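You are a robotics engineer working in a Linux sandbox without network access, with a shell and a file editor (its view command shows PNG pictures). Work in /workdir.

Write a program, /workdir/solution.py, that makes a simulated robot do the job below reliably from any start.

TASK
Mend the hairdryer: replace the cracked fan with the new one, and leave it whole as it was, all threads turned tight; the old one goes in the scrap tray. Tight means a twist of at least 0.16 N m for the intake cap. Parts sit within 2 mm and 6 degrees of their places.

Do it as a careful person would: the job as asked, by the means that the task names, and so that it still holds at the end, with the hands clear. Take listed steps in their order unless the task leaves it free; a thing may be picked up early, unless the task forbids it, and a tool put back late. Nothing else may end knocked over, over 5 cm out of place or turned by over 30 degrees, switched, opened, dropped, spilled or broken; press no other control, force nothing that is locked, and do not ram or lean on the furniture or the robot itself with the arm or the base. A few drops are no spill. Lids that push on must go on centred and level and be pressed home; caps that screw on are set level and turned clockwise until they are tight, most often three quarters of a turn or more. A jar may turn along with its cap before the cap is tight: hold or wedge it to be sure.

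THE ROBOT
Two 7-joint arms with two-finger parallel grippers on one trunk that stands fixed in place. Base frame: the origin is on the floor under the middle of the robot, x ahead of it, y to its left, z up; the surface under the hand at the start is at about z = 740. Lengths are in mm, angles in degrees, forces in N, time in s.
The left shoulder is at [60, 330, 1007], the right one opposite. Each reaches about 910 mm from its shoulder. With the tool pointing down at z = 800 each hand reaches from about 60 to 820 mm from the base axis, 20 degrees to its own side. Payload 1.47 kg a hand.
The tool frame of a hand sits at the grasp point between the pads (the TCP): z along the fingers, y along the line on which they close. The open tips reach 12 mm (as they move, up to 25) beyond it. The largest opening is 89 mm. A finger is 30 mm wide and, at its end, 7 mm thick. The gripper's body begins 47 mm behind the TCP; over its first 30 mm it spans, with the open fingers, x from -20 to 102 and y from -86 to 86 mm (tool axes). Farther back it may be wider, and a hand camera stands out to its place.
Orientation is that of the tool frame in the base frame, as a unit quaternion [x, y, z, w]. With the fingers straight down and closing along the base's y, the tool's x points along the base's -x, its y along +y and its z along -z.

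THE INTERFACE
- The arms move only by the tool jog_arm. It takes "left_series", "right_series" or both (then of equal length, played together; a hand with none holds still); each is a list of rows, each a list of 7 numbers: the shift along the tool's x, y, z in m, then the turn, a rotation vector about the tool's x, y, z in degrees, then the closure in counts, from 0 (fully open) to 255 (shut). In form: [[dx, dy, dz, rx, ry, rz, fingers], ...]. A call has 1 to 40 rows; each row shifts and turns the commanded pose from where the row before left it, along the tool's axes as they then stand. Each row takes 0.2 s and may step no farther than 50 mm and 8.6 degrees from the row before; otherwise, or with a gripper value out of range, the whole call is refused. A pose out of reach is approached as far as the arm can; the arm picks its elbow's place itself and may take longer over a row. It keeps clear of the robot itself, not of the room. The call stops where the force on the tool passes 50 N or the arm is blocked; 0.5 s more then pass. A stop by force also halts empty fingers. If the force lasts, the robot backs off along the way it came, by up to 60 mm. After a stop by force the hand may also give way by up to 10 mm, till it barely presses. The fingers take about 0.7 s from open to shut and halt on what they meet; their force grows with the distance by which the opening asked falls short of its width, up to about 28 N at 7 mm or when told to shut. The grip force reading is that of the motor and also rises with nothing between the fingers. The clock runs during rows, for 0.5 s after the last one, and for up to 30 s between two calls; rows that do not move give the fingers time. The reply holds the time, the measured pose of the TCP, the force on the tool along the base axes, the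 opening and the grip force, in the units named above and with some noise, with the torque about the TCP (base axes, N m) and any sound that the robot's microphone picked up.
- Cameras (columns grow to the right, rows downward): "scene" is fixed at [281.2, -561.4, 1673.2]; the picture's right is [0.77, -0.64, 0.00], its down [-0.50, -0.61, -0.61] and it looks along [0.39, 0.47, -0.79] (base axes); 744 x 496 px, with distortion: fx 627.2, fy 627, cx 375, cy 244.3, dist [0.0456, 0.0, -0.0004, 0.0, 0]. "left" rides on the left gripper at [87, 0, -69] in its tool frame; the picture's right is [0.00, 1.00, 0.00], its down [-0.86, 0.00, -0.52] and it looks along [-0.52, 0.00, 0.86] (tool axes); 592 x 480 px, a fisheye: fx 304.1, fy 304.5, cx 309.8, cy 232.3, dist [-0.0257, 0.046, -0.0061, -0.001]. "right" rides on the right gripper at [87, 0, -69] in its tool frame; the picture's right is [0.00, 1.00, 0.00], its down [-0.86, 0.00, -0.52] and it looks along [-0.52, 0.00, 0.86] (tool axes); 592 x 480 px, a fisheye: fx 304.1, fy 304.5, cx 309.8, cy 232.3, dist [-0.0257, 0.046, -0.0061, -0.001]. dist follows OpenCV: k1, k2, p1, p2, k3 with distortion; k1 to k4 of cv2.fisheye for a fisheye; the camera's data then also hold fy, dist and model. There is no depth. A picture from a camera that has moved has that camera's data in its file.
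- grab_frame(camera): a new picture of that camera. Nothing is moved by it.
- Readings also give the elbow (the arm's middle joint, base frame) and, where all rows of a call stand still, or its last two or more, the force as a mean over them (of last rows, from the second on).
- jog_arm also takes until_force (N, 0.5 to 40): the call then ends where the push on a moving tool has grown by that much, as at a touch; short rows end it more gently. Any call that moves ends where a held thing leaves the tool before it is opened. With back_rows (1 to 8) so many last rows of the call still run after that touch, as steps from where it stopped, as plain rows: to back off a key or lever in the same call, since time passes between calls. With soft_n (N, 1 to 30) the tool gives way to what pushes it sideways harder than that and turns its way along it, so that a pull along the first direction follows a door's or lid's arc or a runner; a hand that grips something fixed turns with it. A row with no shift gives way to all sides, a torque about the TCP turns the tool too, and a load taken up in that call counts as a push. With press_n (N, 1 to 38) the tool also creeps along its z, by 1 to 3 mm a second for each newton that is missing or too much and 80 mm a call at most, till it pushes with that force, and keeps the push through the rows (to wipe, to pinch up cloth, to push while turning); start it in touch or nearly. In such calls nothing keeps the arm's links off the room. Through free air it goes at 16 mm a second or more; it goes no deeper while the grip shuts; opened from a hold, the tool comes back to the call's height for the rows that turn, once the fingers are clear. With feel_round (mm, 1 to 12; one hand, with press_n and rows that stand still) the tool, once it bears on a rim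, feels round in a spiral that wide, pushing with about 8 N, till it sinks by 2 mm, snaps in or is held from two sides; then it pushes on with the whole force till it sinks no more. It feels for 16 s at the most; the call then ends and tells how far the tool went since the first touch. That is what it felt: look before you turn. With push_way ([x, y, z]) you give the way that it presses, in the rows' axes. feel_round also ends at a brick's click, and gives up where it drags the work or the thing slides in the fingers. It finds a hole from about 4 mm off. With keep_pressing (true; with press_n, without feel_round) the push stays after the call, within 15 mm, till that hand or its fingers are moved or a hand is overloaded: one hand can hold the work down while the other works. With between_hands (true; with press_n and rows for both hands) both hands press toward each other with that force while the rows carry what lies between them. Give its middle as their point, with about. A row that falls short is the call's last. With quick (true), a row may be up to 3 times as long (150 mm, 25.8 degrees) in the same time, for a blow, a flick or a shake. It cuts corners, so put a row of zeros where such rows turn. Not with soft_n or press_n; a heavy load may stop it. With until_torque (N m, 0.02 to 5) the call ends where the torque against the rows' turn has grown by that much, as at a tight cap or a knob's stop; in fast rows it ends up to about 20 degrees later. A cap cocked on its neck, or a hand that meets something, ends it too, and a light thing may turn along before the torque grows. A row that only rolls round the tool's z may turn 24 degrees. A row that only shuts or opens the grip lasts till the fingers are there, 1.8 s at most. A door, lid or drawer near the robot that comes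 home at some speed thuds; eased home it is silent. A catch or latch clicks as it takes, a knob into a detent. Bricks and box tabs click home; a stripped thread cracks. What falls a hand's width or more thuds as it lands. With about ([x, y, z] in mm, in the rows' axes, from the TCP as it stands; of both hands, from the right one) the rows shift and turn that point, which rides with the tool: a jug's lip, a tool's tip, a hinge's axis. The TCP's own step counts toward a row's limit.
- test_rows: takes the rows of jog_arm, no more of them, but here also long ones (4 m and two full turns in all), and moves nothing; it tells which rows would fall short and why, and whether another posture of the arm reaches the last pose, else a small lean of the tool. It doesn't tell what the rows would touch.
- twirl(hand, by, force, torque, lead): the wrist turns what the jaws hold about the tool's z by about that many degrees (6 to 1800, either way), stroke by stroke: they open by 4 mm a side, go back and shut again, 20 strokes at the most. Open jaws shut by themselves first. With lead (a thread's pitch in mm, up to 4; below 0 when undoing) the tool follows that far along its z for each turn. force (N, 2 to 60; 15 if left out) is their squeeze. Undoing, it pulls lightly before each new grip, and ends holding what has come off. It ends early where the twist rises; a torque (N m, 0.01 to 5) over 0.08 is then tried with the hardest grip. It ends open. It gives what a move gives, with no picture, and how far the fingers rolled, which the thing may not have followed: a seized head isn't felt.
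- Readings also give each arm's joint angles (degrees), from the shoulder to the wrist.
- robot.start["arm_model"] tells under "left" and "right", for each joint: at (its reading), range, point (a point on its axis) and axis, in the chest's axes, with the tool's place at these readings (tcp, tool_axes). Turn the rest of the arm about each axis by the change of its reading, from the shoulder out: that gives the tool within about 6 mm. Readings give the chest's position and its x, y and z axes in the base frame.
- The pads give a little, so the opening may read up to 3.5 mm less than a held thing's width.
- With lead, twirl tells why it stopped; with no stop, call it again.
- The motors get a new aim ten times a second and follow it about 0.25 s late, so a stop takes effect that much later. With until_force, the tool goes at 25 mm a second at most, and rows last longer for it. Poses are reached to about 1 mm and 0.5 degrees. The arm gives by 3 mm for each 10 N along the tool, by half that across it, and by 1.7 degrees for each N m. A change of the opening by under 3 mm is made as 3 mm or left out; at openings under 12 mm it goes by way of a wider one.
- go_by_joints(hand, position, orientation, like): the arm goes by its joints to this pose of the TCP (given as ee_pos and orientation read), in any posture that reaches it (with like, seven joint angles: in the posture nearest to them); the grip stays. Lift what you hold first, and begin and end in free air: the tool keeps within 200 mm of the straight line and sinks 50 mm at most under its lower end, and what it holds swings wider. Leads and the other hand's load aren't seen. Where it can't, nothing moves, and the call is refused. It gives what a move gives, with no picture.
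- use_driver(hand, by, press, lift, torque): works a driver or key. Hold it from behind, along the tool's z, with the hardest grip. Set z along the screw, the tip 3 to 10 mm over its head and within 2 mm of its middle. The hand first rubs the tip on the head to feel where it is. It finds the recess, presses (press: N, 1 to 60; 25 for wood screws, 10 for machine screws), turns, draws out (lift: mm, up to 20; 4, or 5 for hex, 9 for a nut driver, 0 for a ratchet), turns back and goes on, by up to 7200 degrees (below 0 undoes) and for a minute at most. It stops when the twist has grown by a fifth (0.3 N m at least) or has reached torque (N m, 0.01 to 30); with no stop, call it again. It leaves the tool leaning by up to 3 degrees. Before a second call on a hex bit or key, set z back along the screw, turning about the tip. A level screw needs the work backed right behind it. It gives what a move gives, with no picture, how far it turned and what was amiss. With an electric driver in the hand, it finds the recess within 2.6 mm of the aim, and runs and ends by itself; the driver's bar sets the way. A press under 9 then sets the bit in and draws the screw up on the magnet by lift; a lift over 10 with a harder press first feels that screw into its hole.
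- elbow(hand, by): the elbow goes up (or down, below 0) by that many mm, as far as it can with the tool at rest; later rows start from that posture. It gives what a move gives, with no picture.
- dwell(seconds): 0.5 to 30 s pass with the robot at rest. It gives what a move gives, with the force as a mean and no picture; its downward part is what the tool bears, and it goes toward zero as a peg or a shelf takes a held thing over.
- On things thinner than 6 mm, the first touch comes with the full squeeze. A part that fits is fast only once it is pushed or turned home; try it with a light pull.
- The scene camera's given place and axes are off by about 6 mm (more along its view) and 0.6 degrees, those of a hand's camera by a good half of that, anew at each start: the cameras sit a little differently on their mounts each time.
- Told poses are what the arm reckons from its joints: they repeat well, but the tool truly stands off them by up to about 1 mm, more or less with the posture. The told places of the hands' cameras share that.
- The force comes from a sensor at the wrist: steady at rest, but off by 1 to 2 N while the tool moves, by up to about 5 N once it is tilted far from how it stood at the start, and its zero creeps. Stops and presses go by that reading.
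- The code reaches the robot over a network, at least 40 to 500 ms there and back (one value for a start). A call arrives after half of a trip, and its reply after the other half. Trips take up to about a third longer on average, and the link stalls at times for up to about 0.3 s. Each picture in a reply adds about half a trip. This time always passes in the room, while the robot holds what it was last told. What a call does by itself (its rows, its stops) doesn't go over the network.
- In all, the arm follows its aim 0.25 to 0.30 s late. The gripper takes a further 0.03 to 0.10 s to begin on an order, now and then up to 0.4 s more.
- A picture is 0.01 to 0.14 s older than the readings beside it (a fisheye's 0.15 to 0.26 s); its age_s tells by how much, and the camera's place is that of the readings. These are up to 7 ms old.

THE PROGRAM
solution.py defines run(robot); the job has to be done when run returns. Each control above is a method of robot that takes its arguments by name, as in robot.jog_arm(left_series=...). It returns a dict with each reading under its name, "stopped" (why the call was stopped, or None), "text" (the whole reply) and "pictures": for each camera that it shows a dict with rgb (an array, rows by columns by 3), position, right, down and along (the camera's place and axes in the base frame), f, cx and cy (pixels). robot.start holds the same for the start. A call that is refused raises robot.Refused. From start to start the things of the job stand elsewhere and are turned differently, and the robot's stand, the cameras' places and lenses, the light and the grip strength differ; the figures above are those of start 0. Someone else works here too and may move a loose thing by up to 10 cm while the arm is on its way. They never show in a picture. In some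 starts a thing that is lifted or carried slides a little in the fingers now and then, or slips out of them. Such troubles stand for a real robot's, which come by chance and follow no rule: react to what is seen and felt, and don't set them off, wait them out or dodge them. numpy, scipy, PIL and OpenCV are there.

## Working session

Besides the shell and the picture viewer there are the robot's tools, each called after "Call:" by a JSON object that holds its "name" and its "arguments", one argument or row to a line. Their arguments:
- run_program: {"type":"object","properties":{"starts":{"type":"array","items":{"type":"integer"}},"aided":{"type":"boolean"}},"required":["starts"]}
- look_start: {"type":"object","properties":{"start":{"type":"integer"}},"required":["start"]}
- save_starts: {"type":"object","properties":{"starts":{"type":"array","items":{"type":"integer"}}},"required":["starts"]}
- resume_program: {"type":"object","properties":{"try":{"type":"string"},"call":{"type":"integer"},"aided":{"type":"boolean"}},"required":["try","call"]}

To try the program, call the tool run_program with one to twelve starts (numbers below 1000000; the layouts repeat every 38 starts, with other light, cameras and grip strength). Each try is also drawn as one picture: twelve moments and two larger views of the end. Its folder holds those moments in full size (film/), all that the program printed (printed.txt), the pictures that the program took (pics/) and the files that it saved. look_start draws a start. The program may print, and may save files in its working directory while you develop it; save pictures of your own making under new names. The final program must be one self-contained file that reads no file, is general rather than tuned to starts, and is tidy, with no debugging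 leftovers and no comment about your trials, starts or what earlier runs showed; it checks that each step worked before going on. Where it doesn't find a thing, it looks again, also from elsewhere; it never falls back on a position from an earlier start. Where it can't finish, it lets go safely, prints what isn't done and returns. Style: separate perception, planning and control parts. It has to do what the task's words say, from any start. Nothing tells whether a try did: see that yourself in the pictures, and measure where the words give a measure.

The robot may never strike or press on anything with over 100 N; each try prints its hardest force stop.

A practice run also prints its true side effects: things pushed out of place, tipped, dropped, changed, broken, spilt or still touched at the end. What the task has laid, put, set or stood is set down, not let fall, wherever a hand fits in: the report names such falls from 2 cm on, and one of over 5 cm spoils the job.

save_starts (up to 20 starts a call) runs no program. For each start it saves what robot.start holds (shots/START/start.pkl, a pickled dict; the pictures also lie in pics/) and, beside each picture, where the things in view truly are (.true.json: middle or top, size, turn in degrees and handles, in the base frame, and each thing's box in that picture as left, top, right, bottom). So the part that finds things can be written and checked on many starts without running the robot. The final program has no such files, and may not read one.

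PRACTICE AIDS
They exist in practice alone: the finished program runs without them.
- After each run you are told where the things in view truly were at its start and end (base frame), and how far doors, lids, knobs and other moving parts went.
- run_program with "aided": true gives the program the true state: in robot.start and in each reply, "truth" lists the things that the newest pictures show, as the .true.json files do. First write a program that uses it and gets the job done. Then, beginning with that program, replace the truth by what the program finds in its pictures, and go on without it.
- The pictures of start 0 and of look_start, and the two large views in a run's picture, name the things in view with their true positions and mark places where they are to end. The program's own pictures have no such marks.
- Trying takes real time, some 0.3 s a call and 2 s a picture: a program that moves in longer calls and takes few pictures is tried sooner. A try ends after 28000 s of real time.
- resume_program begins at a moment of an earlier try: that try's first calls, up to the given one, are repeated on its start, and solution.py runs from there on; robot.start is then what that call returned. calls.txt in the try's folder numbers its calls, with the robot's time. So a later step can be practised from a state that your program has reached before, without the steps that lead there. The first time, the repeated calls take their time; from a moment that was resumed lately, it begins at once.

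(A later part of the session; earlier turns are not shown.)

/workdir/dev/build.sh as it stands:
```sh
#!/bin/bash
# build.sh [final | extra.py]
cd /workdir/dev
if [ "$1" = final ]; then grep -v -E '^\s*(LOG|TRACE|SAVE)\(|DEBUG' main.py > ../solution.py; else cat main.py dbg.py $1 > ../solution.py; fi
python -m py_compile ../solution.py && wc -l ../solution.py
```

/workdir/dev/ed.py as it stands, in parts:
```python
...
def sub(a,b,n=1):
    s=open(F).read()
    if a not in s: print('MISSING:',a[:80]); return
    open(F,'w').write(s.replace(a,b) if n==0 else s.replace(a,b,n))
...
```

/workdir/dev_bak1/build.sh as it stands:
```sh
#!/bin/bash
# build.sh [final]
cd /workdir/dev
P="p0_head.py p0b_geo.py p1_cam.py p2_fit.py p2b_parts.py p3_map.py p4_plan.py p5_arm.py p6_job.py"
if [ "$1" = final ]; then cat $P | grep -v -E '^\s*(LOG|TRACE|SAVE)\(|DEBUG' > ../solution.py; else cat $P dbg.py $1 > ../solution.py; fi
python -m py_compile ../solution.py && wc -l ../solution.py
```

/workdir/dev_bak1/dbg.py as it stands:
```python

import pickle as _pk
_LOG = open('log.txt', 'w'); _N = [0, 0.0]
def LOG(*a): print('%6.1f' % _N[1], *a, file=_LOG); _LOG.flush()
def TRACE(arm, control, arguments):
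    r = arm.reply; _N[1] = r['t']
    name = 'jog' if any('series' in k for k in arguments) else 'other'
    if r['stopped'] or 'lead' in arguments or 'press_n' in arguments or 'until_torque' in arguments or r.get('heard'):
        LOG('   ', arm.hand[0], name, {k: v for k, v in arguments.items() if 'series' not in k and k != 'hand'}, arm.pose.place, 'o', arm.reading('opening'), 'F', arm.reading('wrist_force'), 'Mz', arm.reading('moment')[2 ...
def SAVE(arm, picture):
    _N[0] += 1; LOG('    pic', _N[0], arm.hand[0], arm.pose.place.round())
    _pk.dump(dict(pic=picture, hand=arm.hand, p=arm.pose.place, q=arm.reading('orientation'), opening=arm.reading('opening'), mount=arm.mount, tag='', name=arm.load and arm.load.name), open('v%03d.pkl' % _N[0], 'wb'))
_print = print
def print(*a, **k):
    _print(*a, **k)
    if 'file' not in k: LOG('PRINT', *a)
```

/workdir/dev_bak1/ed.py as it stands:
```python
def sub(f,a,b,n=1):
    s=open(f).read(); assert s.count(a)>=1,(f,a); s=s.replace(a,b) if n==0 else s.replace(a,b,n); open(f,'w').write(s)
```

```bash
cd /workdir/dev && sed -n 850,1260p main.py
```

```text
        return View(picture, self.pose, self.reading("opening"), self.mount)


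# ---------------------------------------------------------------------------
# Control: the job
# ---------------------------------------------------------------------------

class Repair:
    def __init__(self, robot):
        self.robot = robot
        self.arms = {hand: Arm(robot, hand) for hand in SIDE}
        self.cap = Part("intake cap", CAP, "dark", 55, TABLE + 125, TABLE + 190)
        self.guard = Part("fan guard", GUARD, "blue", 26, TABLE + 134, TABLE + 161)
        self.old_fan = Part("cracked fan", FAN, "dark", 26, TABLE + 139, TABLE + 159)
        self.new_fan = Part("new fan", FAN, "orange", 26, TABLE + 139, TABLE + 159)
        self.bench = None
        self.fitter = None   # the hand that works at the dryer
        self.busy = None     # the arm that is away from its rest

    def steps(self):
        return [("find the dryer, the tray and the new fan", self.survey),
                ("unscrew the intake cap", lambda: self.transfer(self.cap, [self.fitter], self.park)),
                ("lift off the guard with its filters", lambda: self.transfer(self.guard, [self.fitter], self.park)),
                ("put the cracked fan in the scrap tray", self.scrap_old_fan),
                ("fit the new fan", lambda: self.transfer(self.new_fan, [self.fitter], self.refit)),
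                ("refit the guard with its filters", lambda: self.transfer(self.guard, [self.fitter], self.refit)),
                ("screw the intake cap on tight", lambda: self.transfer(self.cap, [self.fitter], self.refit))]

    # Getting about

    def use(self, hand):
        """Bring a hand into play, after the other has gone to its rest."""
        if self.busy and self.busy.hand != hand:
            self.travel(self.busy, lookouts(self.busy.hand)[0])
        self.busy = self.arms[hand]
        return self.busy

    def travel(self, arm, goal):
        """Go to a stance over all that is in the way: high with an empty hand, low with a part."""
        points = hull(arm.reading("opening"))
        if arm.load:
            rim = circle(arm.load.width / 2, 8)
            points = np.vstack([points, arm.hold.apply(rim), arm.hold.apply(rim + UP * arm.load.height)])
        lowest = TABLE if arm.load else max(TABLE + 130, min(arm.aim.place[2], TABLE + 220))
        if len(arm.aim.at_height(0).steps_to(goal.at_height(0), 8)) < 2:
            arm.move(goal)
        else:
            arm.sweep(plan_route(self.bench.heights(30), points, arm.aim, goal, lowest))

    # Looking

    def survey(self):
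        """Overlook the table with both hands, calibrate their cameras and chart what is there."""
        for arm in self.arms.values():
            arm.sweep(arm.aim.steps_to(lookouts(arm.hand)[0], 30))
        views = []
        for shift in ((0, 0, 0), (-30, 30, 30)):
            for arm in self.arms.values():
                stances = [stance.shifted(shift) for stance in lookouts(arm.hand)]
                own = []
                for stance in stances:
                    arm.sweep(arm.aim.steps_to(stance, 30))
                    own.append(arm.look())
                arm.sweep(arm.aim.steps_to(stances[0], 30))
                mount = calibrate(own)
                if mount is not None:
                    arm.mount = mount
                    views += own
            axis, tray = find_dryer(views, self.cap), find_tray(views)
            if axis is not None and tray is not None and all(arm.mount is not None for arm in self.arms.values()):
                break
        else:
            raise Stuck("the dryer, the tray or the table's grain can't be made out")
        self.bench = Bench(views, axis, tray, [self.cap, self.guard, self.old_fan, self.new_fan])
        self.fitter = min(SIDE, key=lambda hand: np.linalg.norm(axis - shoulder(hand)[:2]) - 8 * SIDE[hand])
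        for part in (self.cap, self.guard, self.old_fan):
            part.pose = Pose(np.r_[axis, part.seat])
        found = best(match for view in views for match in self.bench.search(view, self.new_fan))[0]
        self.new_fan.pose = found or self.hunt(self.new_fan)
        self.new_fan.pose.place[2] = TABLE
        self.bench.erase(self.new_fan)

    def hunt(self, part):
        """Look for a part from where the hand is, then from all lookouts of both hands."""
        hands = sorted(SIDE, key=lambda hand: hand != (self.busy.hand if self.busy else self.fitter))
        vantages = [(hands[0], self.arms[hands[0]].aim)]
        vantages += [(hand, stance) for hand in hands for stance in lookouts(hand)[::-1]]
        dismissed = []
        for hand, stance in vantages:
            arm = self.use(hand)
            self.travel(arm, stance)
            view = arm.look()
            matches = self.bench.search(view, part) + [self.match_on_dryer(view, part)]
            for guess, _ in sorted(filter(lambda match: match[0], matches), key=lambda match: -match[1]):
                part.pose = guess
                if self.bench.on_dryer(part):
                    return guess
                if sum(np.linalg.norm(part.middle - place) < 25 for place in dismissed) < 2:
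                    dismissed.append(part.middle)
                    pose = self.inspect(part, hands)
                    if pose:
                        return pose
            part.pose = None
        raise Stuck(f"the {part.name} is nowhere to be seen")

    def inspect(self, part, hands):
        """Take a close look at what seems to be a part; returns how it lies if it is that."""
        hand, stance = plan_look(self.bench, hands, part)
        if not hand:
            return None
        arm = self.use(hand)
        self.travel(arm, stance)
        pose, match = self.bench.identify(arm.look(), part, part.middle)
        LOG("inspect", part.name, pose and (pose.apply(UP * part.height / 2).round(), round(pose.tilt)), round(match, 2))
        return pose if match > 0.27 else None

    def match_on_dryer(self, view, part):
        """The pose and match of a part that sits on the dryer, home or not; None and 0 if it isn't there."""
        guesses = [Pose(np.r_[self.bench.axis, z]) for z in np.arange(part.seat, part.entry + 5, 10)]
        return best(recognise(view, part, guess, [0.7, 0.7, 4, 2, 2]) for guess in guesses)

    def sits_home(self, arm, part):
        """Whether a hand over the dryer sees a part level in its seat."""
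        pose = recognise(arm.look(), part, Pose(np.r_[self.bench.axis, part.seat]), [1.5, 1.5, 3, 2, 2])[0]
        LOG("seated", part.name, pose and ((pose.place - np.r_[self.bench.axis, part.seat]).round(1), round(pose.tilt, 1)))
        return bool(pose) and -2.5 < pose.place[2] - part.seat < 3 and pose.tilt < 5

    def take_bearings(self, arm, view, part):
        """Refine the camera's height and the dryer's axis on a part that is still in its seat; returns its pose."""
        pose = locate(view, part, Pose(np.r_[self.bench.axis, part.seat]), 4)[0]
        if pose:
            seen = fit(view, part.shape, pose, [1, 1, 1.5, 0, 0])[0]
            arm.mount[:3] += 0.5 * np.clip(part.seat - seen.place[2], -3, 3) * UP @ view.told_axes
            LOG("bearings", part.name, (seen.place - pose.place).round(1))
            view.set_mount(arm.mount)
            pose = fit(view, part.shape, pose, [1, 1, 0, 0, 0])[0]
            self.bench.axis = pose.place[:2]
        return pose

    def check_hold(self, arm):
        """Measure how the held part lies in the fingers; returns the view."""
        view = arm.look()
        pose = recognise(view, arm.load, arm.pose * arm.hold, [2.5, 0.7, 4, 1, 3])[0] \
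            or recognise(view, arm.load, arm.pose * arm.hold * Pose(-6 * UP), [5, 1, 5, 2, 8])[0]
        if not pose:
            raise Mishap(f"the {arm.load.name} doesn't show in the fingers")
        change = (arm.pose * arm.hold).inverse() * pose
        if change.tilt < 2 and abs(change.place[2]) < 2.2:
            # One view tells depth and tilt less well than the grasp did, so these are kept.
            pose = fit(view, arm.load.shape, arm.pose * arm.hold * Pose(change.place * [1, 1, 0]), [1, 0.5, 0, 0, 0])[0]
        arm.hold = arm.pose.inverse() * pose
        LOG("hold", arm.load.name, arm.hold.place.round(1), round(Pose(0, arm.hold.turn * DOWN).tilt, 1))
        return view

    # Taking parts

    def take(self, part, hands):
        """Take a part with one of these hands if that can be done, else with the other."""
        if self.bench.on_dryer(part):
            above = np.r_[self.bench.axis, part.entry + part.grip + 30]
            hand = next((hand for hand in hands if reaches(hand, upright(hand, above))), self.fitter)
            self.take_off(self.use(hand), part)
        else:
            plans = {hand: plan_grasp(self.bench, hand, part) for hand in SIDE}
            hand = max(SIDE, key=lambda hand: plans[hand][1] + 14 * (hand in hands))
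            if not plans[hand][0]:
                raise Mishap(f"neither hand can get at the {part.name}")
            LOG("grasp", part.name, hand, part.pose.place.round(1), "yaw", round(plans[hand][0].yaw), "merit", round(plans[hand][1], 1))
            self.pick_up(self.use(hand), part, plans[hand][0])

    def grip(self, arm, part):
        arm.shut()
        if abs(arm.reading("opening") - part.width) > 5:
            raise Mishap(f"the fingers didn't close on the {part.name}")
        self.note_hold(arm, part)

    def note_hold(self, arm, part):
        """Enter a part as held: the fingers have centred it between them."""
        turn = DOWN * Rotation.from_euler("y", -slant(arm.aim.pose.inverse() * part.pose), degrees=True)
        middle = Pose(arm.pose.inverse().apply(part.middle) * [1, 0, 1], turn)
        arm.load, arm.hold = part, middle * Pose(-UP * part.height / 2)
        part.pose, part.handled = None, True

    def pick_up(self, arm, part, grasp):
        """Come down on a loose part in stages, making sure at each that it is still there."""
        self.bench.tried.append(grasp)
        arm.open(part.width + 27)
        over = part.top - grasp.place[2] + 24
        self.travel(arm, grasp.shifted(UP * (over + 50)))
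        for lift in (over + 7, 0, None):
            before, view = part.middle, arm.look()
            part.pose = locate(view, part, part.pose, 4)[0] or recognise(view, part, part.pose, [4, 4, 2, 5, 5])[0]
            if not part.pose or np.linalg.norm(part.middle - before) > (15 if lift else 5):
                raise Mishap(f"the {part.name} has moved")
            grasp = grasp.shifted(part.middle - before)
            if lift is not None and arm.feel(grasp.shifted(UP * lift), 6) and arm.miss(grasp.shifted(UP * lift)) > 6:
                raise Mishap(f"the hand met something beside the {part.name}")
        self.grip(arm, part)
        arm.move(arm.aim.shifted(UP * 30), step=10)
        self.check_hold(arm)

    def take_off(self, arm, part):
        """Draw a part straight up off the dryer; the cap is unscrewed first."""
        arm.open(part.width + 27)
        self.travel(arm, upright(arm.hand, np.r_[self.bench.axis, part.pose.place[2] + part.height + 50]))
        view = arm.look()
        if part.handled:
            part.pose = self.match_on_dryer(view, part)[0]
        else:
            part.pose = self.take_bearings(arm, view, part)
        if not part.pose:
            raise Mishap(f"the {part.name} doesn't show on the dryer")
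        grasp = upright(arm.hand, np.r_[self.bench.axis, part.pose.place[2] + part.grip])
        arm.move(grasp.shifted(UP * (part.height - part.grip + 30)), step=15)
        if arm.feel(grasp, 6) and arm.pose.place[2] > grasp.place[2] + 4:
            raise Mishap(f"the fingers met something beside the {part.name}")
        self.grip(arm, part)
        if part is self.cap:
            self.unscrew(arm)
        if arm.feel(arm.aim.at_height(part.entry + part.grip + 14), 15):
            arm.open(part.width + 27)
            raise Mishap(f"the {part.name} is caught")
        self.check_hold(arm)

    def unscrew(self, arm):
        arm.load = None
        if not any("come off" in arm.twirl(by=-900, lead=-3) for _ in range(3)):
            raise Mishap("the cap didn't come off its thread")
        self.cap.pose = Pose(arm.pose.place - UP * self.cap.grip)
        self.note_hold(arm, self.cap)

    # Putting parts

    def set_down(self, arm, place, roll):
        """Rest the held part on a floor, by touch, and let go."""
        part, goal = arm.load, arm.placing(place, roll)
        arm.move(goal.at_height(max(goal.place[2] + 25, arm.aim.place[2] - 30)), step=15)
        if not arm.feel(goal.shifted(-10 * UP), 3):
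            raise Mishap(f"the {part.name} met no floor")
        LOG("set down", part.name, (arm.pose * arm.hold).place.round(1), (arm.pose * arm.hold).rest)
        if arm.pose.place[2] > goal.place[2] + 18:
            self.bench.fixed[distances(place) < part.width] = TABLE + 40
            raise Mishap(f"something is in the way under the {part.name}")
        arm.open(part.width + 22)
        part.pose = goal.pose * arm.hold
        arm.move(arm.aim.at_height(part.top + 65), step=15)
        part.pose = locate(arm.look(), part, part.pose, 3)[0]
        if not part.pose:
            raise Mishap(f"the {part.name} doesn't show where it was put")

    def stand_aside(self, arm, hands, near):
        spot = plan_spot(self.bench, hands, near, 120 if abs(slant(arm.hold)) < 26 else 180)
        roll = plan_roll(self.bench, arm.hand, arm.load, arm.hold, spot)
        self.travel(arm, arm.placing(spot + UP * 30, roll))
        with suppress(Mishap):
            self.check_hold(arm)
        self.set_down(arm, spot, roll)

    def park(self, arm):
        self.stand_aside(arm, [arm.hand], self.bench.axis + [-80, 170 * SIDE[arm.hand]])

    def scrap_old_fan(self):
        hands = [hand for hand in SIDE if reaches(hand, upright(hand, np.r_[self.bench.tray, TABLE + 120]))]
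        if not hands:
            raise Stuck("the scrap tray is out of reach")
        self.transfer(self.old_fan, hands, self.scrap)

    def scrap(self, arm):
        """Set the held part down in the tray, once the tray is seen to be under it."""
        for _ in range(3):
            spot = self.bench.floor(self.bench.tray)
            roll = plan_roll(self.bench, arm.hand, arm.load, arm.hold, spot)
            self.travel(arm, arm.placing(spot + UP * 45, roll))
            tray = find_tray([self.check_hold(arm)])
            if tray is None:
                arm.move(arm.aim.shifted(UP * 130))
                tray = find_tray([arm.look()])
            if tray is None:
                raise Stuck("the scrap tray is nowhere to be seen")
            self.bench.tray = tray
            if np.linalg.norm(tray - spot[:2]) < 20 and arm.aim.place[2] < TABLE + 150:
                return self.set_down(arm, spot, roll)
        raise Mishap("the scrap tray doesn't stay in place")

    def refit(self, arm):
        """Lower the held part into its place on the dryer, and check that it sits there."""
        part = arm.load
        stance = lambda z: arm.placing(np.r_[self.bench.axis, z], EASY_ROLL)
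        hover = part.entry + (28 if part is self.new_fan else 18)
        aside = (arm.aim.place - stance(hover).place) * [1, 1, 0]
        self.travel(arm, stance(hover).shifted(aside * min(1, 90 / np.linalg.norm(aside))))
        self.check_hold(arm)
        self.travel(arm, stance(hover))
        view = self.check_hold(arm)
        if part is self.new_fan:
            motor, match = fit(view, MOTOR, Pose(np.r_[self.bench.axis, part.seat - 0.5]), [1.5, 1.5, 0, 0, 0])
            LOG("motor", motor.place.round(1), self.bench.axis.round(1), round(match, 2))
            if match > 0.2:
                self.bench.axis = motor.place[:2]
        arm.move(stance(part.entry + 5), step=8)
        self.check_hold(arm)
        arm.move(stance(part.entry + 3))
        rest, play = (part.seat + 6, 9) if part is self.cap else (part.seat, 2.5)
        proud = lambda: (arm.pose * arm.hold).place[2] - rest
        arm.feel(stance(rest - 10), 4)
        LOG("touch", part.name, round(proud(), 1))
        for search in ({}, {"feel_round": 4}, {"feel_round": 5}):
            if proud() > play:
                arm.press(**search)
                LOG("pressed", part.name, round(proud(), 1))
            if proud() > play:
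                arm.feel(arm.aim.shifted(-UP * (proud() + 10)), 3)
                LOG("pressed", part.name, round(proud(), 1))
        if proud() > play:
            self.check_hold(arm)
        if proud() > play:
            raise Mishap(f"the {part.name} stopped {proud():.0f} mm short of its place")
        part.pose = Pose(np.r_[self.bench.axis, rest])
        if part is self.cap:
            self.screw_on(arm)
        arm.open(part.width + 27)
        arm.move(arm.aim.at_height(part.seat + part.height + 45), step=15)
        arm.move(upright(arm.hand, arm.aim.place))
        if not self.sits_home(arm, part):
            raise Mishap(f"the {part.name} doesn't sit home")
        part.pose = Pose(np.r_[self.bench.axis, part.seat])

    def screw_on(self, arm):
        """Run the cap down its thread, then turn it slowly till the wrist reads the twist wanted."""
        arm.load = None
        for _ in range(3):
            arm.twirl(by=900, lead=3, torque=0.25)
            arm.open(self.cap.width + 27)
            arm.move(upright(arm.hand, np.r_[self.bench.axis, self.cap.seat + self.cap.grip], 90))
            arm.shut()
            if arm.tighten(1.4 * TIGHT) >= TIGHT:
                return
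        raise Mishap("the cap doesn't get tight")

    # Seeing a step through

    def transfer(self, part, hands, deliver):
        """Take a part and deliver it with one of these hands.

        It is put down and taken anew after a mishap, or if it is in the wrong hand or lies askew in the right one.
        """
        for attempt in range(12):
            try:
                if self.busy and self.busy.load:
                    self.stand_aside(self.busy, {self.busy.hand, hands[0]}, self.busy.pose.place)
                part.pose = part.pose or self.hunt(part)
                if attempt > 3 and deliver == self.scrap and self.bench.in_tray(part.middle):
                    return
                if attempt and deliver == self.refit and not self.bench.on_dryer(part):
                    self.check_beneath(part)
                self.take(part, hands)
                arm = self.busy
                if arm.hand in hands and (deliver != self.refit or abs(slant(arm.hold)) < 8):
                    return deliver(arm)
            except Mishap as mishap:
                print(f"Trying again: {mishap}.")
                self.draw_back(part)
        raise Stuck(f"the {part.name} couldn't be handled")

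    def check_beneath(self, part):
        """Make sure that what was fitted before this part is still on the dryer; if not, fit it again."""
        beneath = {self.guard: self.new_fan, self.cap: self.guard}.get(part)
        if beneath:
            arm = self.use(self.fitter)
            self.travel(arm, upright(arm.hand, np.r_[self.bench.axis, beneath.seat + beneath.height + 50]))
            if not self.sits_home(arm, beneath):
                beneath.pose = None
                self.transfer(beneath, [self.fitter], self.refit)

    def draw_back(self, part):
        """After a mishap: rise clear and let things come to rest. A part that isn't held counts as lost."""
        arm = self.busy
        with suppress(Mishap):
            if not arm.load:
                arm.open(part.width + 27)
            near_dryer = np.linalg.norm(arm.aim.place[:2] - self.bench.axis) < 40
            height = part.entry + part.grip + 25 if near_dryer else TABLE + (110 if arm.load else 200)
            arm.move(arm.aim.at_height(max(height, arm.aim.place[2])), step=15)
            arm.call(self.robot.dwell, seconds=1.5)
        part.pose = None

    def withdraw(self):
        """Stand anything still held on the table, and take the hands away."""
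        arm = self.busy
        if arm and arm.load:
            with suppress(Mishap):
                self.park(arm)
        if arm:
            with suppress(Mishap):
                self.travel(arm, lookouts(arm.hand)[0])


def run(robot):
    repair = Repair(robot)
    steps = repair.steps()
    try:
        while steps:
            steps[0][1]()
            LOG("DONE", steps[0][0])
            steps.pop(0)
        print("The new fan is in, the cap is tight and the cracked fan is in the scrap tray.")
    except (Stuck, Mishap) as trouble:
        print(f"Stopped: {trouble}. Not done: {'; '.join(name for name, _ in steps)}.")
    repair.withdraw()
```

```bash
cd /workdir && ls runs | tail -12; d=$(ls -d runs/036*23*); echo $d; ls $d | head -20; grep -v -E '^(twist|hold)' $d/log.txt | head -90; cat dev/dbg.py; cat dev/rep.py
```

```text
035_start20
035_start23
035_start6
035_start9
036_start11
036_start12
036_start18
036_start2
036_start20
036_start23
036_start25
036_start9
runs/036_start23
calls.txt
film
film.png
joints.txt
log.txt
pics
printed.txt
solution.py
t001.pkl
t002.pkl
t003.pkl
t004.pkl
t005.pkl
t006.pkl
t007.pkl
t008.pkl
t009.pkl
t010.pkl
t011.pkl
t012.pkl
  18.3     pic 1 l [ 480.  420. 1029.] J [8, -10, -19, 117, -3, 73, -132]
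  22.8     pic 2 l [ 570.  260. 1001.] J [17, 8, -10, 102, 1, 70, -146]
  26.4     pic 3 l [ 540.  120. 1001.] J [28, 9, -5, 100, 1, 70, -65]
  31.3     pic 4 l [ 480.  190. 1040.] J [26, -7, -7, 113, -1, 74, 6]
  39.9     pic 5 r [ 481. -420. 1030.] J [26, -12, -34, 117, -7, 73, -129]
  44.4     pic 6 r [ 570. -260. 1001.] J [33, 8, -27, 102, 4, 71, -148]
  47.9     pic 7 r [ 540. -120. 1001.] J [44, 10, -22, 100, 4, 71, -68]
  52.9     pic 8 r [ 480. -190. 1040.] J [48, -8, -28, 113, -4, 74, 8]
  58.8 identify new fan [500. 262. 755.] 0:0.44
  58.8 identify new fan [501. 260. 755.] 0:0.36
  58.8 identify new fan [502. 254. 755.] 0:0.47
  58.8 identify new fan [503. 258. 755.] 0:0.45
  58.8 identify new fan [501. 248. 755.] 0:0.45
  58.8 DONE find the dryer, the tray and the new fan
  70.8     pic 9 l [658. 100. 987.] J [32, 37, -18, 64, 10, 81, -140]
  70.8 bearings intake cap [-0.8 -0.4  1.8]
 131.7     l other {'force': 30, 'by': -900, 'lead': -3} [656.  101.4 932.9] o 56.8 F [-0.2, 0.5, -0.2] Mz 0.0 it has come off its thread and is still held 
 138.3     pic 10 l [656. 101. 997.] J [43, 40, -38, 62, 24, 84, 164]
 138.3 hold intake cap [ 0.3 -0.3 55. ] 0.1
 154.8     pic 11 l [635. 301. 825.] J [-1, 30, 4, 101, -3, 49, -133]
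 154.8 hold intake cap [ 0.2 -0.2 55. ] 0.1
 160.2     l jog {'until_force': 3} [635.4 300.6 796.1] o 56.8 F [0.1, 0.6, 0.6] Mz 0.0 stopped in row 12 (left hand): touch 
 160.2 set down intake cap [635.8 300.2 741.1] 0
 164.0     pic 12 l [635. 300. 877.] J [-2, 25, 5, 99, -3, 56, -134]
 164.0 DONE unscrew the intake cap
 171.1     pic 13 l [658. 102. 980.] J [13, 36, 13, 65, -8, 80, -131]
 171.1 bearings fan guard [ 0.  0. -0.]
 186.3     pic 14 l [657. 101. 940.] J [12, 36, 14, 72, -8, 73, -130]
 186.3 hold fan guard [ 0.6  0.1 25.5] 0.1
 194.3     pic 15 l [521. 395. 795.] J [-8, 15, 0, 129, 0, 36, -135]
 194.3 hold fan guard [ 0.8  0.1 25.5] 0.1
 199.7     l jog {'until_force': 3} [520.5 396.  765.8] o 46.7 F [-0.1, 0.6, 0.1] Mz 0.0 stopped in row 13 (left hand): touch 
 199.7 set down fan guard [519.9 395.3 740.3] 0
 203.8     pic 16 l [520. 396. 861.] J [-9, 7, 1, 127, 0, 46, -135]
 203.8 DONE lift off the guard with its filters
 211.9     pic 17 l [656. 101. 950.] J [12, 36, 14, 70, -8, 75, -130]
 211.9 bearings cracked fan [ 0.1  0.1 -0.2]
 223.8     pic 18 l [657. 101. 938.] J [11, 36, 14, 72, -9, 73, -130]
 223.8 hold cracked fan [ 0.4  0.  26.3] 0.0
 229.1 INJECT cracked fan [495. -24. 796.]
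 235.9 PRINT Trying again: the cracked fan slipped out of the fingers.
 243.1     pic 19 l [496. -25. 940.] J [20, 20, 22, 97, -8, 64, -130]
 243.1 LANDED ('cracked fan', [548.0, -87.0, 753.0], 148)
 243.1 identify cracked fan [552. -77. 755.] 146:0.36 26:0.22
 243.1 identify cracked fan [434.  93. 755.]
 261.1     pic 20 l [549. -86. 830.] J [49, 42, -12, 80, 9, 59, 85]
 261.1 identify cracked fan [549. -86. 754.] 148:0.43 34:0.35 180:0.25 90:0.24
 261.1 inspect cracked fan (array([551., -85., 754.]), 148) 0.43
 261.1 grasp cracked fan right [551.7 -79.5 763.3] yaw -18 merit 52.0
 286.0     pic 21 r [546. -84. 847.] J [68, 19, -38, 127, -33, 22, -99]
 291.3     pic 22 r [542. -84. 806.] J [67, 24, -37, 128, -34, 16, -95]
 296.0     pic 23 r [542. -84. 774.] J [66, 30, -37, 127, -34, 12, -92]
 298.2 PRINT Trying again: the fingers didn't close on the cracked fan.
 306.8     pic 24 r [541. -84. 940.] J [70, 6, -37, 123, -34, 38, -104]
 306.8 identify cracked fan [ 647. -126.  755.] 64:0.29
 306.8 identify cracked fan [547. -65. 755.] 90:0.24
 328.0     pic 25 l [656. 101. 933.] J [23, 36, -3, 72, 2, 72, -136]
 328.0 PRINT Trying again: the cracked fan doesn't show on the dryer.
 335.1     pic 26 l [656. 101. 950.] J [23, 36, -3, 70, 2, 74, -136]
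 335.1 identify cracked fan [799. 115. 755.]
 335.1 identify cracked fan [735. 134. 755.]
 335.1 identify cracked fan [ 686. -126.  755.]
 352.4     pic 27 l [ 480.  191. 1040.] J [33, -7, -14, 113, -2, 74, 6]
 352.4 identify cracked fan [428. 104. 755.]
 352.4 identify cracked fan [556. -69. 755.] 90:0.43 90:0.43 90:0.43 90:0.38
 364.1     pic 28 l [553. -78. 830.] J [40, 41, -1, 81, 1, 58, -90]
 364.1 identify cracked fan [553. -77. 759.] 90:0.34 90:0.34 90:0.23 90:0.23
 364.1 inspect cracked fan (array([552., -77., 759.]), 90) 0.34
 364.1 grasp cracked fan right [554.3 -66.7 758.8] yaw -282 merit 36.2
 391.4     pic 29 r [552. -82. 851.] J [44, 19, -25, 120, 57, 40, 78]
 396.8     pic 30 r [550. -83. 810.] J [42, 24, -22, 120, 64, 37, 72]
 401.9     pic 31 r [550. -83. 770.] J [40, 29, -19, 119, 70, 36, 66]
 406.3     pic 32 r [550. -82. 801.] J [41, 25, -21, 120, 65, 37, 70]
 406.3 hold cracked fan [-7.4  0.3 17.4] 59.9
 422.5     pic 33 r [ 682. -220.  804.] J [-15, 61, 12, 65, 46, 82, -126]
 422.5 hold cracked fan [-7.4  0.4 17.5] 59.9
 427.6     r jog {'until_force': 3} [ 682.2 -221.5  769.4] o 36.8 F [-1.5, -0.9, 0.7] Mz -0.25 stopped in row 9 (right hand): touch 
 427.6 set down cracked fan [ 680.4 -210.2  754.2] 0
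 431.3     pic 34 r [ 682. -222.  830.] J [-16, 59, 13, 66, 45, 84, -125]
 431.3 DONE put the cracked fan in the scrap tray
 431.3 grasp new fan left [501.6 256.8 740. ] yaw 36 merit 30.0
 449.8     pic 35 l [501. 258. 835.] J [21, 7, -12, 132, 2, 41, -136]
 455.3     pic 36 l [500. 260. 793.] J [20, 13, -10, 134, 5, 34, -139]
 459.4     pic 37 l [500. 260. 766.] J [19, 17, -10, 134, 6, 30, -140]
 463.7     pic 38 l [499. 260. 796.] J [20, 12, -10, 134, 4, 34, -138]
 463.7 hold new fan [-0.7  0.3 25.8] 0.1
 463.7 INJECT new fan [546. 213. 796.]
 470.9 PRINT Trying again: the new fan slipped out of the fingers.
 478.4     pic 39 l [547. 212. 940.] J [-4, 8, 18, 112, -3, 60, -134]
 478.4 LANDED ('new fan', [687.0, -87.0, 753.0], 148)

import pickle as _pk
_LOG = open('log.txt', 'w'); _N = [0, 0.0]; _J = open('joints.txt', 'w')
def LOG(*a): print('%6.1f' % _N[1], *a, file=_LOG); _LOG.flush()
def TRACE(arm, control, arguments):
    r = arm.reply; _N[1] = r['t']
    name = 'jog' if any('series' in k for k in arguments) else 'other'
    _J.write('%.1f %s %s %s %s\n' % (r['t'], arm.hand[0], getattr(control, '__name__', '?'), arm.pose.place.round().astype(int).tolist(), np.round(arm.reading('joint angles')).astype(int).tolist())); _J.flush()
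    if r['stopped'] or 'lead' in arguments or 'press_n' in arguments or 'until_torque' in arguments or r.get('heard'):
        LOG('   ', arm.hand[0], name, {k: v for k, v in arguments.items() if 'series' not in k and k != 'hand'}, arm.pose.place, 'o', arm.reading('opening'), 'F', arm.reading('wrist_force'), 'Mz', arm.reading('moment')[2], str(r['stopped']).replace('the force on the tool changed by as much as was asked', 'touch').split('; the comm')[0][:110], r.get('heard', ''))
def SAVE(arm, picture):
    _N[0] += 1; LOG('    pic', _N[0], arm.hand[0], arm.pose.place.round(), 'J', np.round(arm.reading('joint angles')).astype(int).tolist())
    _pk.dump(dict(pic=picture, hand=arm.hand, p=arm.pose.place, q=arm.reading('orientation'), opening=arm.reading('opening'), mount=arm.mount, tag='', name=arm.load and arm.load.name), open('v%03d.pkl' % _N[0], 'wb'))
_print = print
def print(*a, **k):
    _print(*a, **k)
    if 'file' not in k: LOG('PRINT', *a)
import sys,glob,re
import numpy as np
for d in sorted(glob.glob(f'/workdir/runs/{sys.argv[1]}_start*'),key=lambda d:int(d.split('start')[1])):
    T=open(d+'/log.txt').read(); L=T.splitlines(); out=[]
    tw=[l.split()[-1] for l in L if ' twist ' in l and 'rose' not in l]
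    for l in L:
        w=l.split()
        if w[1] in('touch','pressed') and (abs(float(w[-1]))>1 or w[1]=='pressed'): out.append(f'{w[1][0]}{w[-2][0]}{float(w[-1]):.0f}')
        if w[1]=='grasp' and float(w[-1])<10: out.append('['+w[3][:3]+' m'+w[-1]+']')
    S=[s.split(',')[2].strip() for s in re.findall(r'seated .*?array\(\[(.*?)\]',T)]
    print(d.split('_')[-1][5:],' '.join(out),'S',*S,'tw',len(tw),*tw[-1:])
```

```bash
cd /workdir && cat runs/0{19,20,21,22,23,34}_*/printed.txt | sed 's/[0-9]\+/N/g' | sort | uniq -c | sort -rn | head -30; ls start0 start0/pics; cat dev/ed.py
```

```text
     71 The new fan is in, the cap is tight and the cracked fan is in the scrap tray.
     12 Trying again: the cracked fan has moved.
      4 Trying again: the intake cap has moved.
      3 Trying again: the cracked fan slipped out of the fingers.
      3 Trying again: neither hand can get at the cracked fan.
      2 Trying again: the new fan slipped out of the fingers.
      2 Trying again: the new fan has moved.
      2 Trying again: the left hand fell N mm short.
      1 Trying again: the new fan doesn't sit home.
      1 Trying again: the intake cap slipped out of the fingers.
      1 Stopped: the cracked fan couldn't be handled. Not done: put the cracked fan in the scrap tray; fit the new fan; refit the guard with its filters; screw the intake cap on tight.
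start0:
pics

start0/pics:
000_left.json
000_left.png
000_right.json
000_right.png
000_scene.json
000_scene.png
F='/workdir/dev/main.py'
def sub(a,b,n=1):
    s=open(F).read()
    if a not in s: print('MISSING:',a[:80]); return
    open(F,'w').write(s.replace(a,b) if n==0 else s.replace(a,b,n))
def span(a,b,new):
    s=open(F).read()
    if a not in s or b not in s[s.index(a):]: print('MISSING:',a[:60],b[:60]); return
    i=s.index(a); j=s.index(b,i); open(F,'w').write(s[:i]+new+s[j:])
```

View /workdir/start0/pics/000_scene.png

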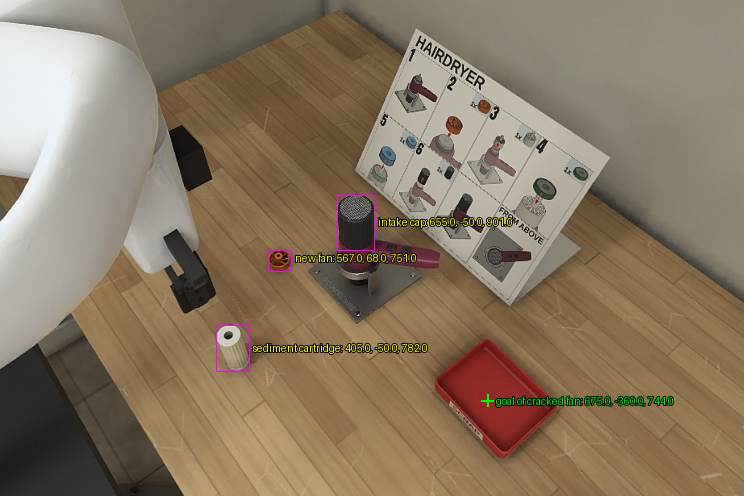

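```bash
cd /workdir/dev && cat > /tmp/e.py <<'EOF'
import sys; sys.path.insert(0,'/workdir/dev')
from ed import *
sub("aside * min(1, 90 / np.linalg.norm(aside))", "aside * 90 / max(90, np.linalg.norm(aside))")
EOF
python /tmp/e.py; ./build.sh; df -h /workdir | tail -1; du -sh /workdir/runs
```

```text
1275 ../solution.py
/dev/vda        252G   15G   67G  18% /
13G	/workdir/runs
```

Call:
{"name": "run_program", "arguments": {
  "starts": [122,123,124,125,126,127,128,129,130,131,132,133]
}}

```text
start 122: the program ran to its end; ended at 549 s after 192 calls; force stops 0; side effects: none; picture: runs/037_start122/film.png
truly, at the start (base frame, mm): new fan middle [527.0, 229.0, 751.0], turned 138.0 degrees; intake cap middle [655.0, 100.0, 901.0], turned -90.0 degrees; scrap top [675.0, -210.0, 744.0], turned -90.0 degrees; sediment cartridge middle [405.0, 100.0, 782.0], turned -101.0 degrees
truly, at the end (base frame, mm): intake cap middle [655.0, 100.0, 901.0], turned 84.0 degrees; cracked fan middle [679.0, -211.0, 755.0], turned -133.0 degrees; scrap top [675.0, -210.0, 744.0], turned -90.0 degrees; scrap tray middle [675.0, -210.0, 754.0], turned -90.0 degrees; sediment cartridge middle [405.0, 100.0, 782.0], turned -101.0 degrees
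The new fan is in, the cap is tight and the cracked fan is in the scrap tray.

start 123: the program ran to its end; ended at 471 s after 191 calls; force stops 0; side effects: none; picture: runs/037_start123/film.png
truly, at the start (base frame, mm): new fan middle [639.0, 241.0, 751.0], turned -157.0 degrees; intake cap middle [655.0, 100.0, 901.0], turned -90.0 degrees; scrap top [675.0, -210.0, 744.0], turned -90.0 degrees; sediment cartridge middle [405.0, 100.0, 782.0], turned -101.0 degrees
truly, at the end (base frame, mm): intake cap middle [655.0, 100.0, 901.0], turned 88.0 degrees; cracked fan middle [675.0, -210.0, 755.0], turned -115.0 degrees; scrap top [675.0, -210.0, 744.0], turned -90.0 degrees; scrap tray middle [675.0, -210.0, 754.0], turned -90.0 degrees; sediment cartridge middle [405.0, 100.0, 782.0], turned -101.0 degrees
Trying again: the cracked fan slipped out of the fingers.
The new fan is in, the cap is tight and the cracked fan is in the scrap tray.

start 124: the program ran to its end; ended at 483 s after 194 calls; force stops 0; side effects: none; picture: runs/037_start124/film.png
truly, at the start (base frame, mm): new fan middle [512.0, 239.0, 751.0], turned -170.0 degrees; intake cap middle [655.0, 100.0, 901.0], turned -90.0 degrees; scrap top [675.0, -210.0, 744.0], turned -90.0 degrees; sediment cartridge middle [405.0, 100.0, 782.0], turned -101.0 degrees
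truly, at the end (base frame, mm): intake cap middle [655.0, 100.0, 901.0], turned 88.0 degrees; cracked fan middle [680.0, -210.0, 755.0], turned -133.0 degrees; scrap top [675.0, -210.0, 744.0], turned -90.0 degrees; scrap tray middle [675.0, -210.0, 754.0], turned -90.0 degrees; sediment cartridge middle [405.0, 100.0, 782.0], turned -101.0 degrees
The new fan is in, the cap is tight and the cracked fan is in the scrap tray.

start 125: the program ran to its end; ended at 433 s after 170 calls; force stops 0; side effects: none; picture: runs/037_start125/film.png
truly, at the start (base frame, mm): new fan middle [559.0, 4.0, 751.0], turned -120.0 degrees; intake cap middle [655.0, -50.0, 901.0], turned -90.0 degrees; scrap top [675.0, -360.0, 744.0], turned -90.0 degrees; sediment cartridge middle [405.0, -50.0, 782.0], turned -101.0 degrees
truly, at the end (base frame, mm): new fan middle [655.0, -50.0, 890.0], turned -144.0 degrees; intake cap middle [655.0, -50.0, 901.0], turned -92.0 degrees; cracked fan middle [680.0, -360.0, 755.0], turned -103.0 degrees; scrap top [675.0, -360.0, 744.0], turned -90.0 degrees; scrap tray middle [675.0, -360.0, 754.0], turned -90.0 degrees
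The new fan is in, the cap is tight and the cracked fan is in the scrap tray.

start 126: the program ran to its end; ended at 496 s after 198 calls; force stops 0; side effects: none; picture: runs/037_start126/film.png
truly, at the start (base frame, mm): new fan middle [530.0, 155.0, 751.0], turned -168.0 degrees; intake cap middle [655.0, 50.0, 901.0], turned -90.0 degrees; scrap top [675.0, -260.0, 744.0], turned -90.0 degrees; sediment cartridge middle [405.0, 50.0, 782.0], turned -101.0 degrees
truly, at the end (base frame, mm): intake cap middle [655.0, 50.0, 901.0], turned 90.0 degrees; cracked fan middle [679.0, -260.0, 755.0], turned -131.0 degrees; scrap top [675.0, -260.0, 744.0], turned -90.0 degrees; scrap tray middle [675.0, -260.0, 754.0], turned -90.0 degrees
The new fan is in, the cap is tight and the cracked fan is in the scrap tray.

start 127: the program ran to its end; ended at 476 s after 201 calls; force stops 0; side effects: none; picture: runs/037_start127/film.png
truly, at the start (base frame, mm): new fan middle [611.0, 256.0, 751.0], turned 7.0 degrees; intake cap middle [655.0, 100.0, 901.0], turned -90.0 degrees; scrap top [675.0, -210.0, 744.0], turned -90.0 degrees; sediment cartridge middle [405.0, 100.0, 782.0], turned -101.0 degrees
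truly, at the end (base frame, mm): intake cap middle [655.0, 100.0, 901.0], turned 80.0 degrees; cracked fan middle [679.0, -210.0, 755.0], turned -110.0 degrees; scrap top [675.0, -210.0, 744.0], turned -90.0 degrees; scrap tray middle [675.0, -210.0, 754.0], turned -90.0 degrees; sediment cartridge middle [405.0, 100.0, 782.0], turned -101.0 degrees
The new fan is in, the cap is tight and the cracked fan is in the scrap tray.

start 128: the program ran to its end; ended at 490 s after 194 calls; force stops 0; side effects: none; picture: runs/037_start128/film.png
truly, at the start (base frame, mm): new fan middle [552.0, 385.0, 751.0], turned -13.0 degrees; intake cap middle [605.0, 150.0, 901.0], turned -90.0 degrees; scrap top [625.0, -160.0, 744.0], turned -90.0 degrees; sediment cartridge middle [355.0, 150.0, 782.0], turned -101.0 degrees
truly, at the end (base frame, mm): intake cap middle [605.0, 150.0, 901.0], turned 84.0 degrees; cracked fan middle [631.0, -161.0, 755.0], turned -136.0 degrees; scrap top [625.0, -160.0, 744.0], turned -90.0 degrees; sediment cartridge middle [355.0, 150.0, 782.0], turned -101.0 degrees; scrap tray middle [625.0, -160.0, 754.0], turned -90.0 degrees
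The new fan is in, the cap is tight and the cracked fan is in the scrap tray.

start 129: the program ran to its end; ended at 547 s after 194 calls; force stops 0; side effects: none; picture: runs/037_start129/film.png
truly, at the start (base frame, mm): new fan middle [584.0, 191.0, 751.0], turned -55.0 degrees; intake cap middle [655.0, 100.0, 901.0], turned -90.0 degrees; scrap top [675.0, -210.0, 744.0], turned -90.0 degrees; sediment cartridge middle [405.0, 100.0, 782.0], turned -101.0 degrees
truly, at the end (base frame, mm): intake cap middle [655.0, 100.0, 901.0], turned 88.0 degrees; cracked fan middle [677.0, -210.0, 755.0], turned -133.0 degrees; scrap top [675.0, -210.0, 744.0], turned -90.0 degrees; scrap tray middle [675.0, -210.0, 754.0], turned -90.0 degrees; sediment cartridge middle [405.0, 100.0, 782.0], turned -101.0 degrees
The new fan is in, the cap is tight and the cracked fan is in the scrap tray.

start 130: the program ran to its end; ended at 487 s after 195 calls; force stops 0; side effects: none; picture: runs/037_start130/film.png
truly, at the start (base frame, mm): new fan middle [514.0, 86.0, 751.0], turned 173.0 degrees; intake cap middle [655.0, 50.0, 901.0], turned -90.0 degrees; scrap top [675.0, -260.0, 744.0], turned -90.0 degrees; sediment cartridge middle [405.0, 50.0, 782.0], turned -101.0 degrees
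truly, at the end (base frame, mm): intake cap middle [655.0, 50.0, 901.0], turned 89.0 degrees; cracked fan middle [680.0, -260.0, 755.0], turned -132.0 degrees; scrap top [675.0, -260.0, 744.0], turned -90.0 degrees; scrap tray middle [675.0, -260.0, 754.0], turned -90.0 degrees
The new fan is in, the cap is tight and the cracked fan is in the scrap tray.

start 131: the program ran to its end; ended at 455 s after 176 calls; force stops 0; side effects: none; picture: runs/037_start131/film.png
truly, at the start (base frame, mm): new fan middle [663.0, 261.0, 751.0], turned 1.0 degrees; intake cap middle [605.0, 50.0, 901.0], turned -90.0 degrees; scrap top [625.0, -260.0, 744.0], turned -90.0 degrees; sediment cartridge middle [355.0, 50.0, 782.0], turned -101.0 degrees
truly, at the end (base frame, mm): intake cap middle [605.0, 50.0, 901.0], turned 89.0 degrees; cracked fan middle [625.0, -261.0, 755.0], turned -118.0 degrees; scrap top [625.0, -260.0, 744.0], turned -90.0 degrees; scrap tray middle [625.0, -260.0, 754.0], turned -90.0 degrees
The new fan is in, the cap is tight and the cracked fan is in the scrap tray.

start 132: the program ran to its end; ended at 443 s after 174 calls; force stops 0; side effects: none; picture: runs/037_start132/film.png
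truly, at the start (base frame, mm): new fan middle [613.0, 252.0, 751.0], turned 112.0 degrees; intake cap middle [605.0, 50.0, 901.0], turned -90.0 degrees; scrap top [625.0, -260.0, 744.0], turned -90.0 degrees; sediment cartridge middle [355.0, 50.0, 782.0], turned -101.0 degrees
truly, at the end (base frame, mm): intake cap middle [605.0, 50.0, 901.0], turned 89.0 degrees; cracked fan middle [630.0, -261.0, 755.0], turned -116.0 degrees; scrap top [625.0, -260.0, 744.0], turned -90.0 degrees; scrap tray middle [625.0, -260.0, 754.0], turned -90.0 degrees
The new fan is in, the cap is tight and the cracked fan is in the scrap tray.

start 133: the program ran to its end; ended at 499 s after 198 calls; force stops 0; side effects: none; picture: runs/037_start133/film.png
truly, at the start (base frame, mm): new fan middle [548.0, 215.0, 751.0], turned 134.0 degrees; intake cap middle [605.0, 100.0, 901.0], turned -90.0 degrees; scrap top [625.0, -210.0, 744.0], turned -90.0 degrees; sediment cartridge middle [355.0, 100.0, 782.0], turned -101.0 degrees
truly, at the end (base frame, mm): intake cap middle [605.0, 100.0, 901.0], turned 89.0 degrees; cracked fan middle [629.0, -210.0, 755.0], turned -136.0 degrees; scrap top [625.0, -210.0, 744.0], turned -90.0 degrees; scrap tray middle [625.0, -210.0, 754.0], turned -90.0 degrees; sediment cartridge middle [355.0, 100.0, 782.0], turned -101.0 degrees
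The new fan is in, the cap is tight and the cracked fan is in the scrap tray.
```

```bash
cd /workdir/dev && python rep.py 037; grep -h -i -E 'crack[s ]|thud|click' ../runs/037_*/log.txt | grep -v cracked | head; grep -A14 -E 'touch intake cap' ../runs/037_start127/log.txt
```

```text
122  S 0.6 0.6 0.9 tw 7 0.35
123 [fan m-7.9] S 1.3 0.9 0.9 tw 7 0.52
124  S 0.7 0.6 1.4 tw 10 0.38
125 [fan m4.1] S -0.1 0.6 1.2 tw 9 0.57
126  S 0.2 0.1 1. tw 9 0.74
127 tf20 pf20 pf20 pf0 tg4 pg0 S 0.3 -0.1 0.3 tw 10 0.74
128 tf19 pf12 pf4 pf-0 S 1. 0.6 0.9 tw 8 0.45
129 [fan m1.4] tf19 pf10 pf-0 S 1. 0.4 0.7 tw 6 0.43
130  S 1.4 0.8 1.5 tw 9 0.74
131 tf20 pf20 pf10 pf0 S 0.1 -0.3 0.8 tw 8 0.78
132  S 0.5 -0. 0.8 tw 7 0.37
133 tf19 pf8 pf0 S 1. 0.4 0.8 tw 8 0.48
 206.1     l jog {} [565.5  37.1 862. ] o 0.0 F [0.5, 0.3, 0.8] Mz 0.01 stopped in row 10 (left hand): the held thing left the tool thud
 392.4 touch intake cap 0.7
 449.1     l other {'force': 30, 'by': 900, 'lead': 3, 'torque': 0.25} [654.6  99.1 921.9] o 69.9 F [-0.5, 0.7, -0.3] Mz -0.01 the twist at the wrist rose to the torque asked for 
 454.3 twist 0.26
 455.5 twist 0.24
 456.7 twist 0.29
 457.8 twist 0.29
 459.0 twist 0.3
 460.2 twist 0.29
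 461.4 twist 0.3
 462.7 twist 0.26
 463.8 twist 0.3
 465.0 twist 0.74
 470.1     pic 50 l [655.  99. 982.] J [8, 36, 22, 66, -13, 80, -129]
 470.1 seated intake cap (array([-0.2, -0.3,  0.3]), np.float64(0.3))
 470.1 DONE screw the intake cap on tight
```

View /workdir/runs/037_start123/film.png

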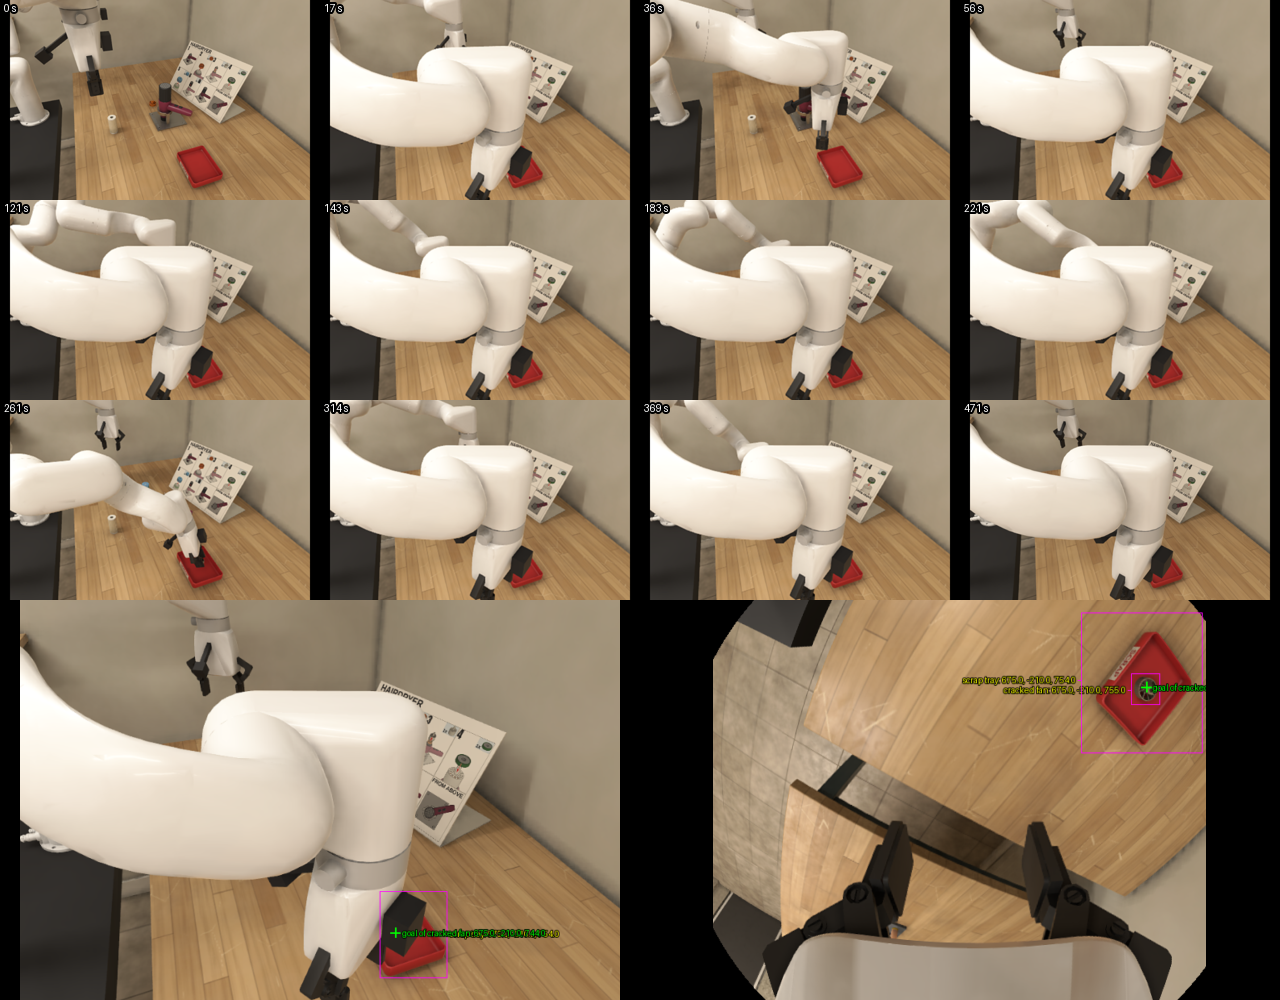

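```bash
cd /workdir/dev && for s in 122 123 124 125 126 127 128 129 130 131 132 133; do echo "$s $(grep -E ' twist [-0-9]' ../runs/037_start$s/log.txt | awk '{print $3}' | tr '\n' ' ')"; done; cat pm.py; ls ../runs/037_start127/v*.pkl | tail -1;  ls ../runs/037_start126/v*.pkl | tail -1
```

```text
122 0.3 0.31 0.31 0.31 0.3 0.31 0.35 
123 0.3 0.26 0.3 0.26 0.3 0.3 0.52 
124 0.27 0.29 0.3 0.3 0.3 0.3 0.3 0.31 0.33 0.38 
125 0.26 0.29 0.29 0.31 0.25 0.3 0.25 0.31 0.57 
126 0.26 0.33 0.31 0.32 0.26 0.32 0.3 0.31 0.74 
127 0.26 0.24 0.29 0.29 0.3 0.29 0.3 0.26 0.3 0.74 
128 0.28 0.3 0.3 0.3 0.3 0.3 0.3 0.45 
129 0.29 0.29 0.29 0.29 0.29 0.43 
130 0.28 0.31 0.31 0.3 0.31 0.3 0.29 0.3 0.74 
131 0.28 0.28 0.3 0.26 0.3 0.27 0.3 0.78 
132 0.3 0.29 0.3 0.29 0.3 0.27 0.37 
133 0.3 0.26 0.29 0.27 0.29 0.26 0.3 0.48 
import sys,pickle,numpy as np,cv2
# pm.py rundir n1 n2 ... [crop]
d='/workdir/runs/'+sys.argv[1]; crop='crop' in sys.argv
ims=[]
for n in [a for a in sys.argv[2:] if a.isdigit()]:
    im=pickle.load(open(f'{d}/v{int(n):03d}.pkl','rb'))['pic']['rgb'].copy()
    if crop: im=cv2.resize(im[150:390,190:430],None,fx=1.7,fy=1.7,interpolation=cv2.INTER_CUBIC)
    else: im=cv2.resize(im,None,fx=.7,fy=.7,interpolation=cv2.INTER_AREA)
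    cv2.putText(im,n,(5,20),0,.7,(255,255,0),2); ims.append(im)
while len(ims)%3 and len(ims)>3: ims.append(ims[0]*0)
cv2.imwrite('/tmp/m.png',np.vstack([np.hstack(ims[i:i+3]) for i in range(0,len(ims),3)])[...,::-1])
../runs/037_start127/v050.pkl
../runs/037_start126/v050.pkl
```

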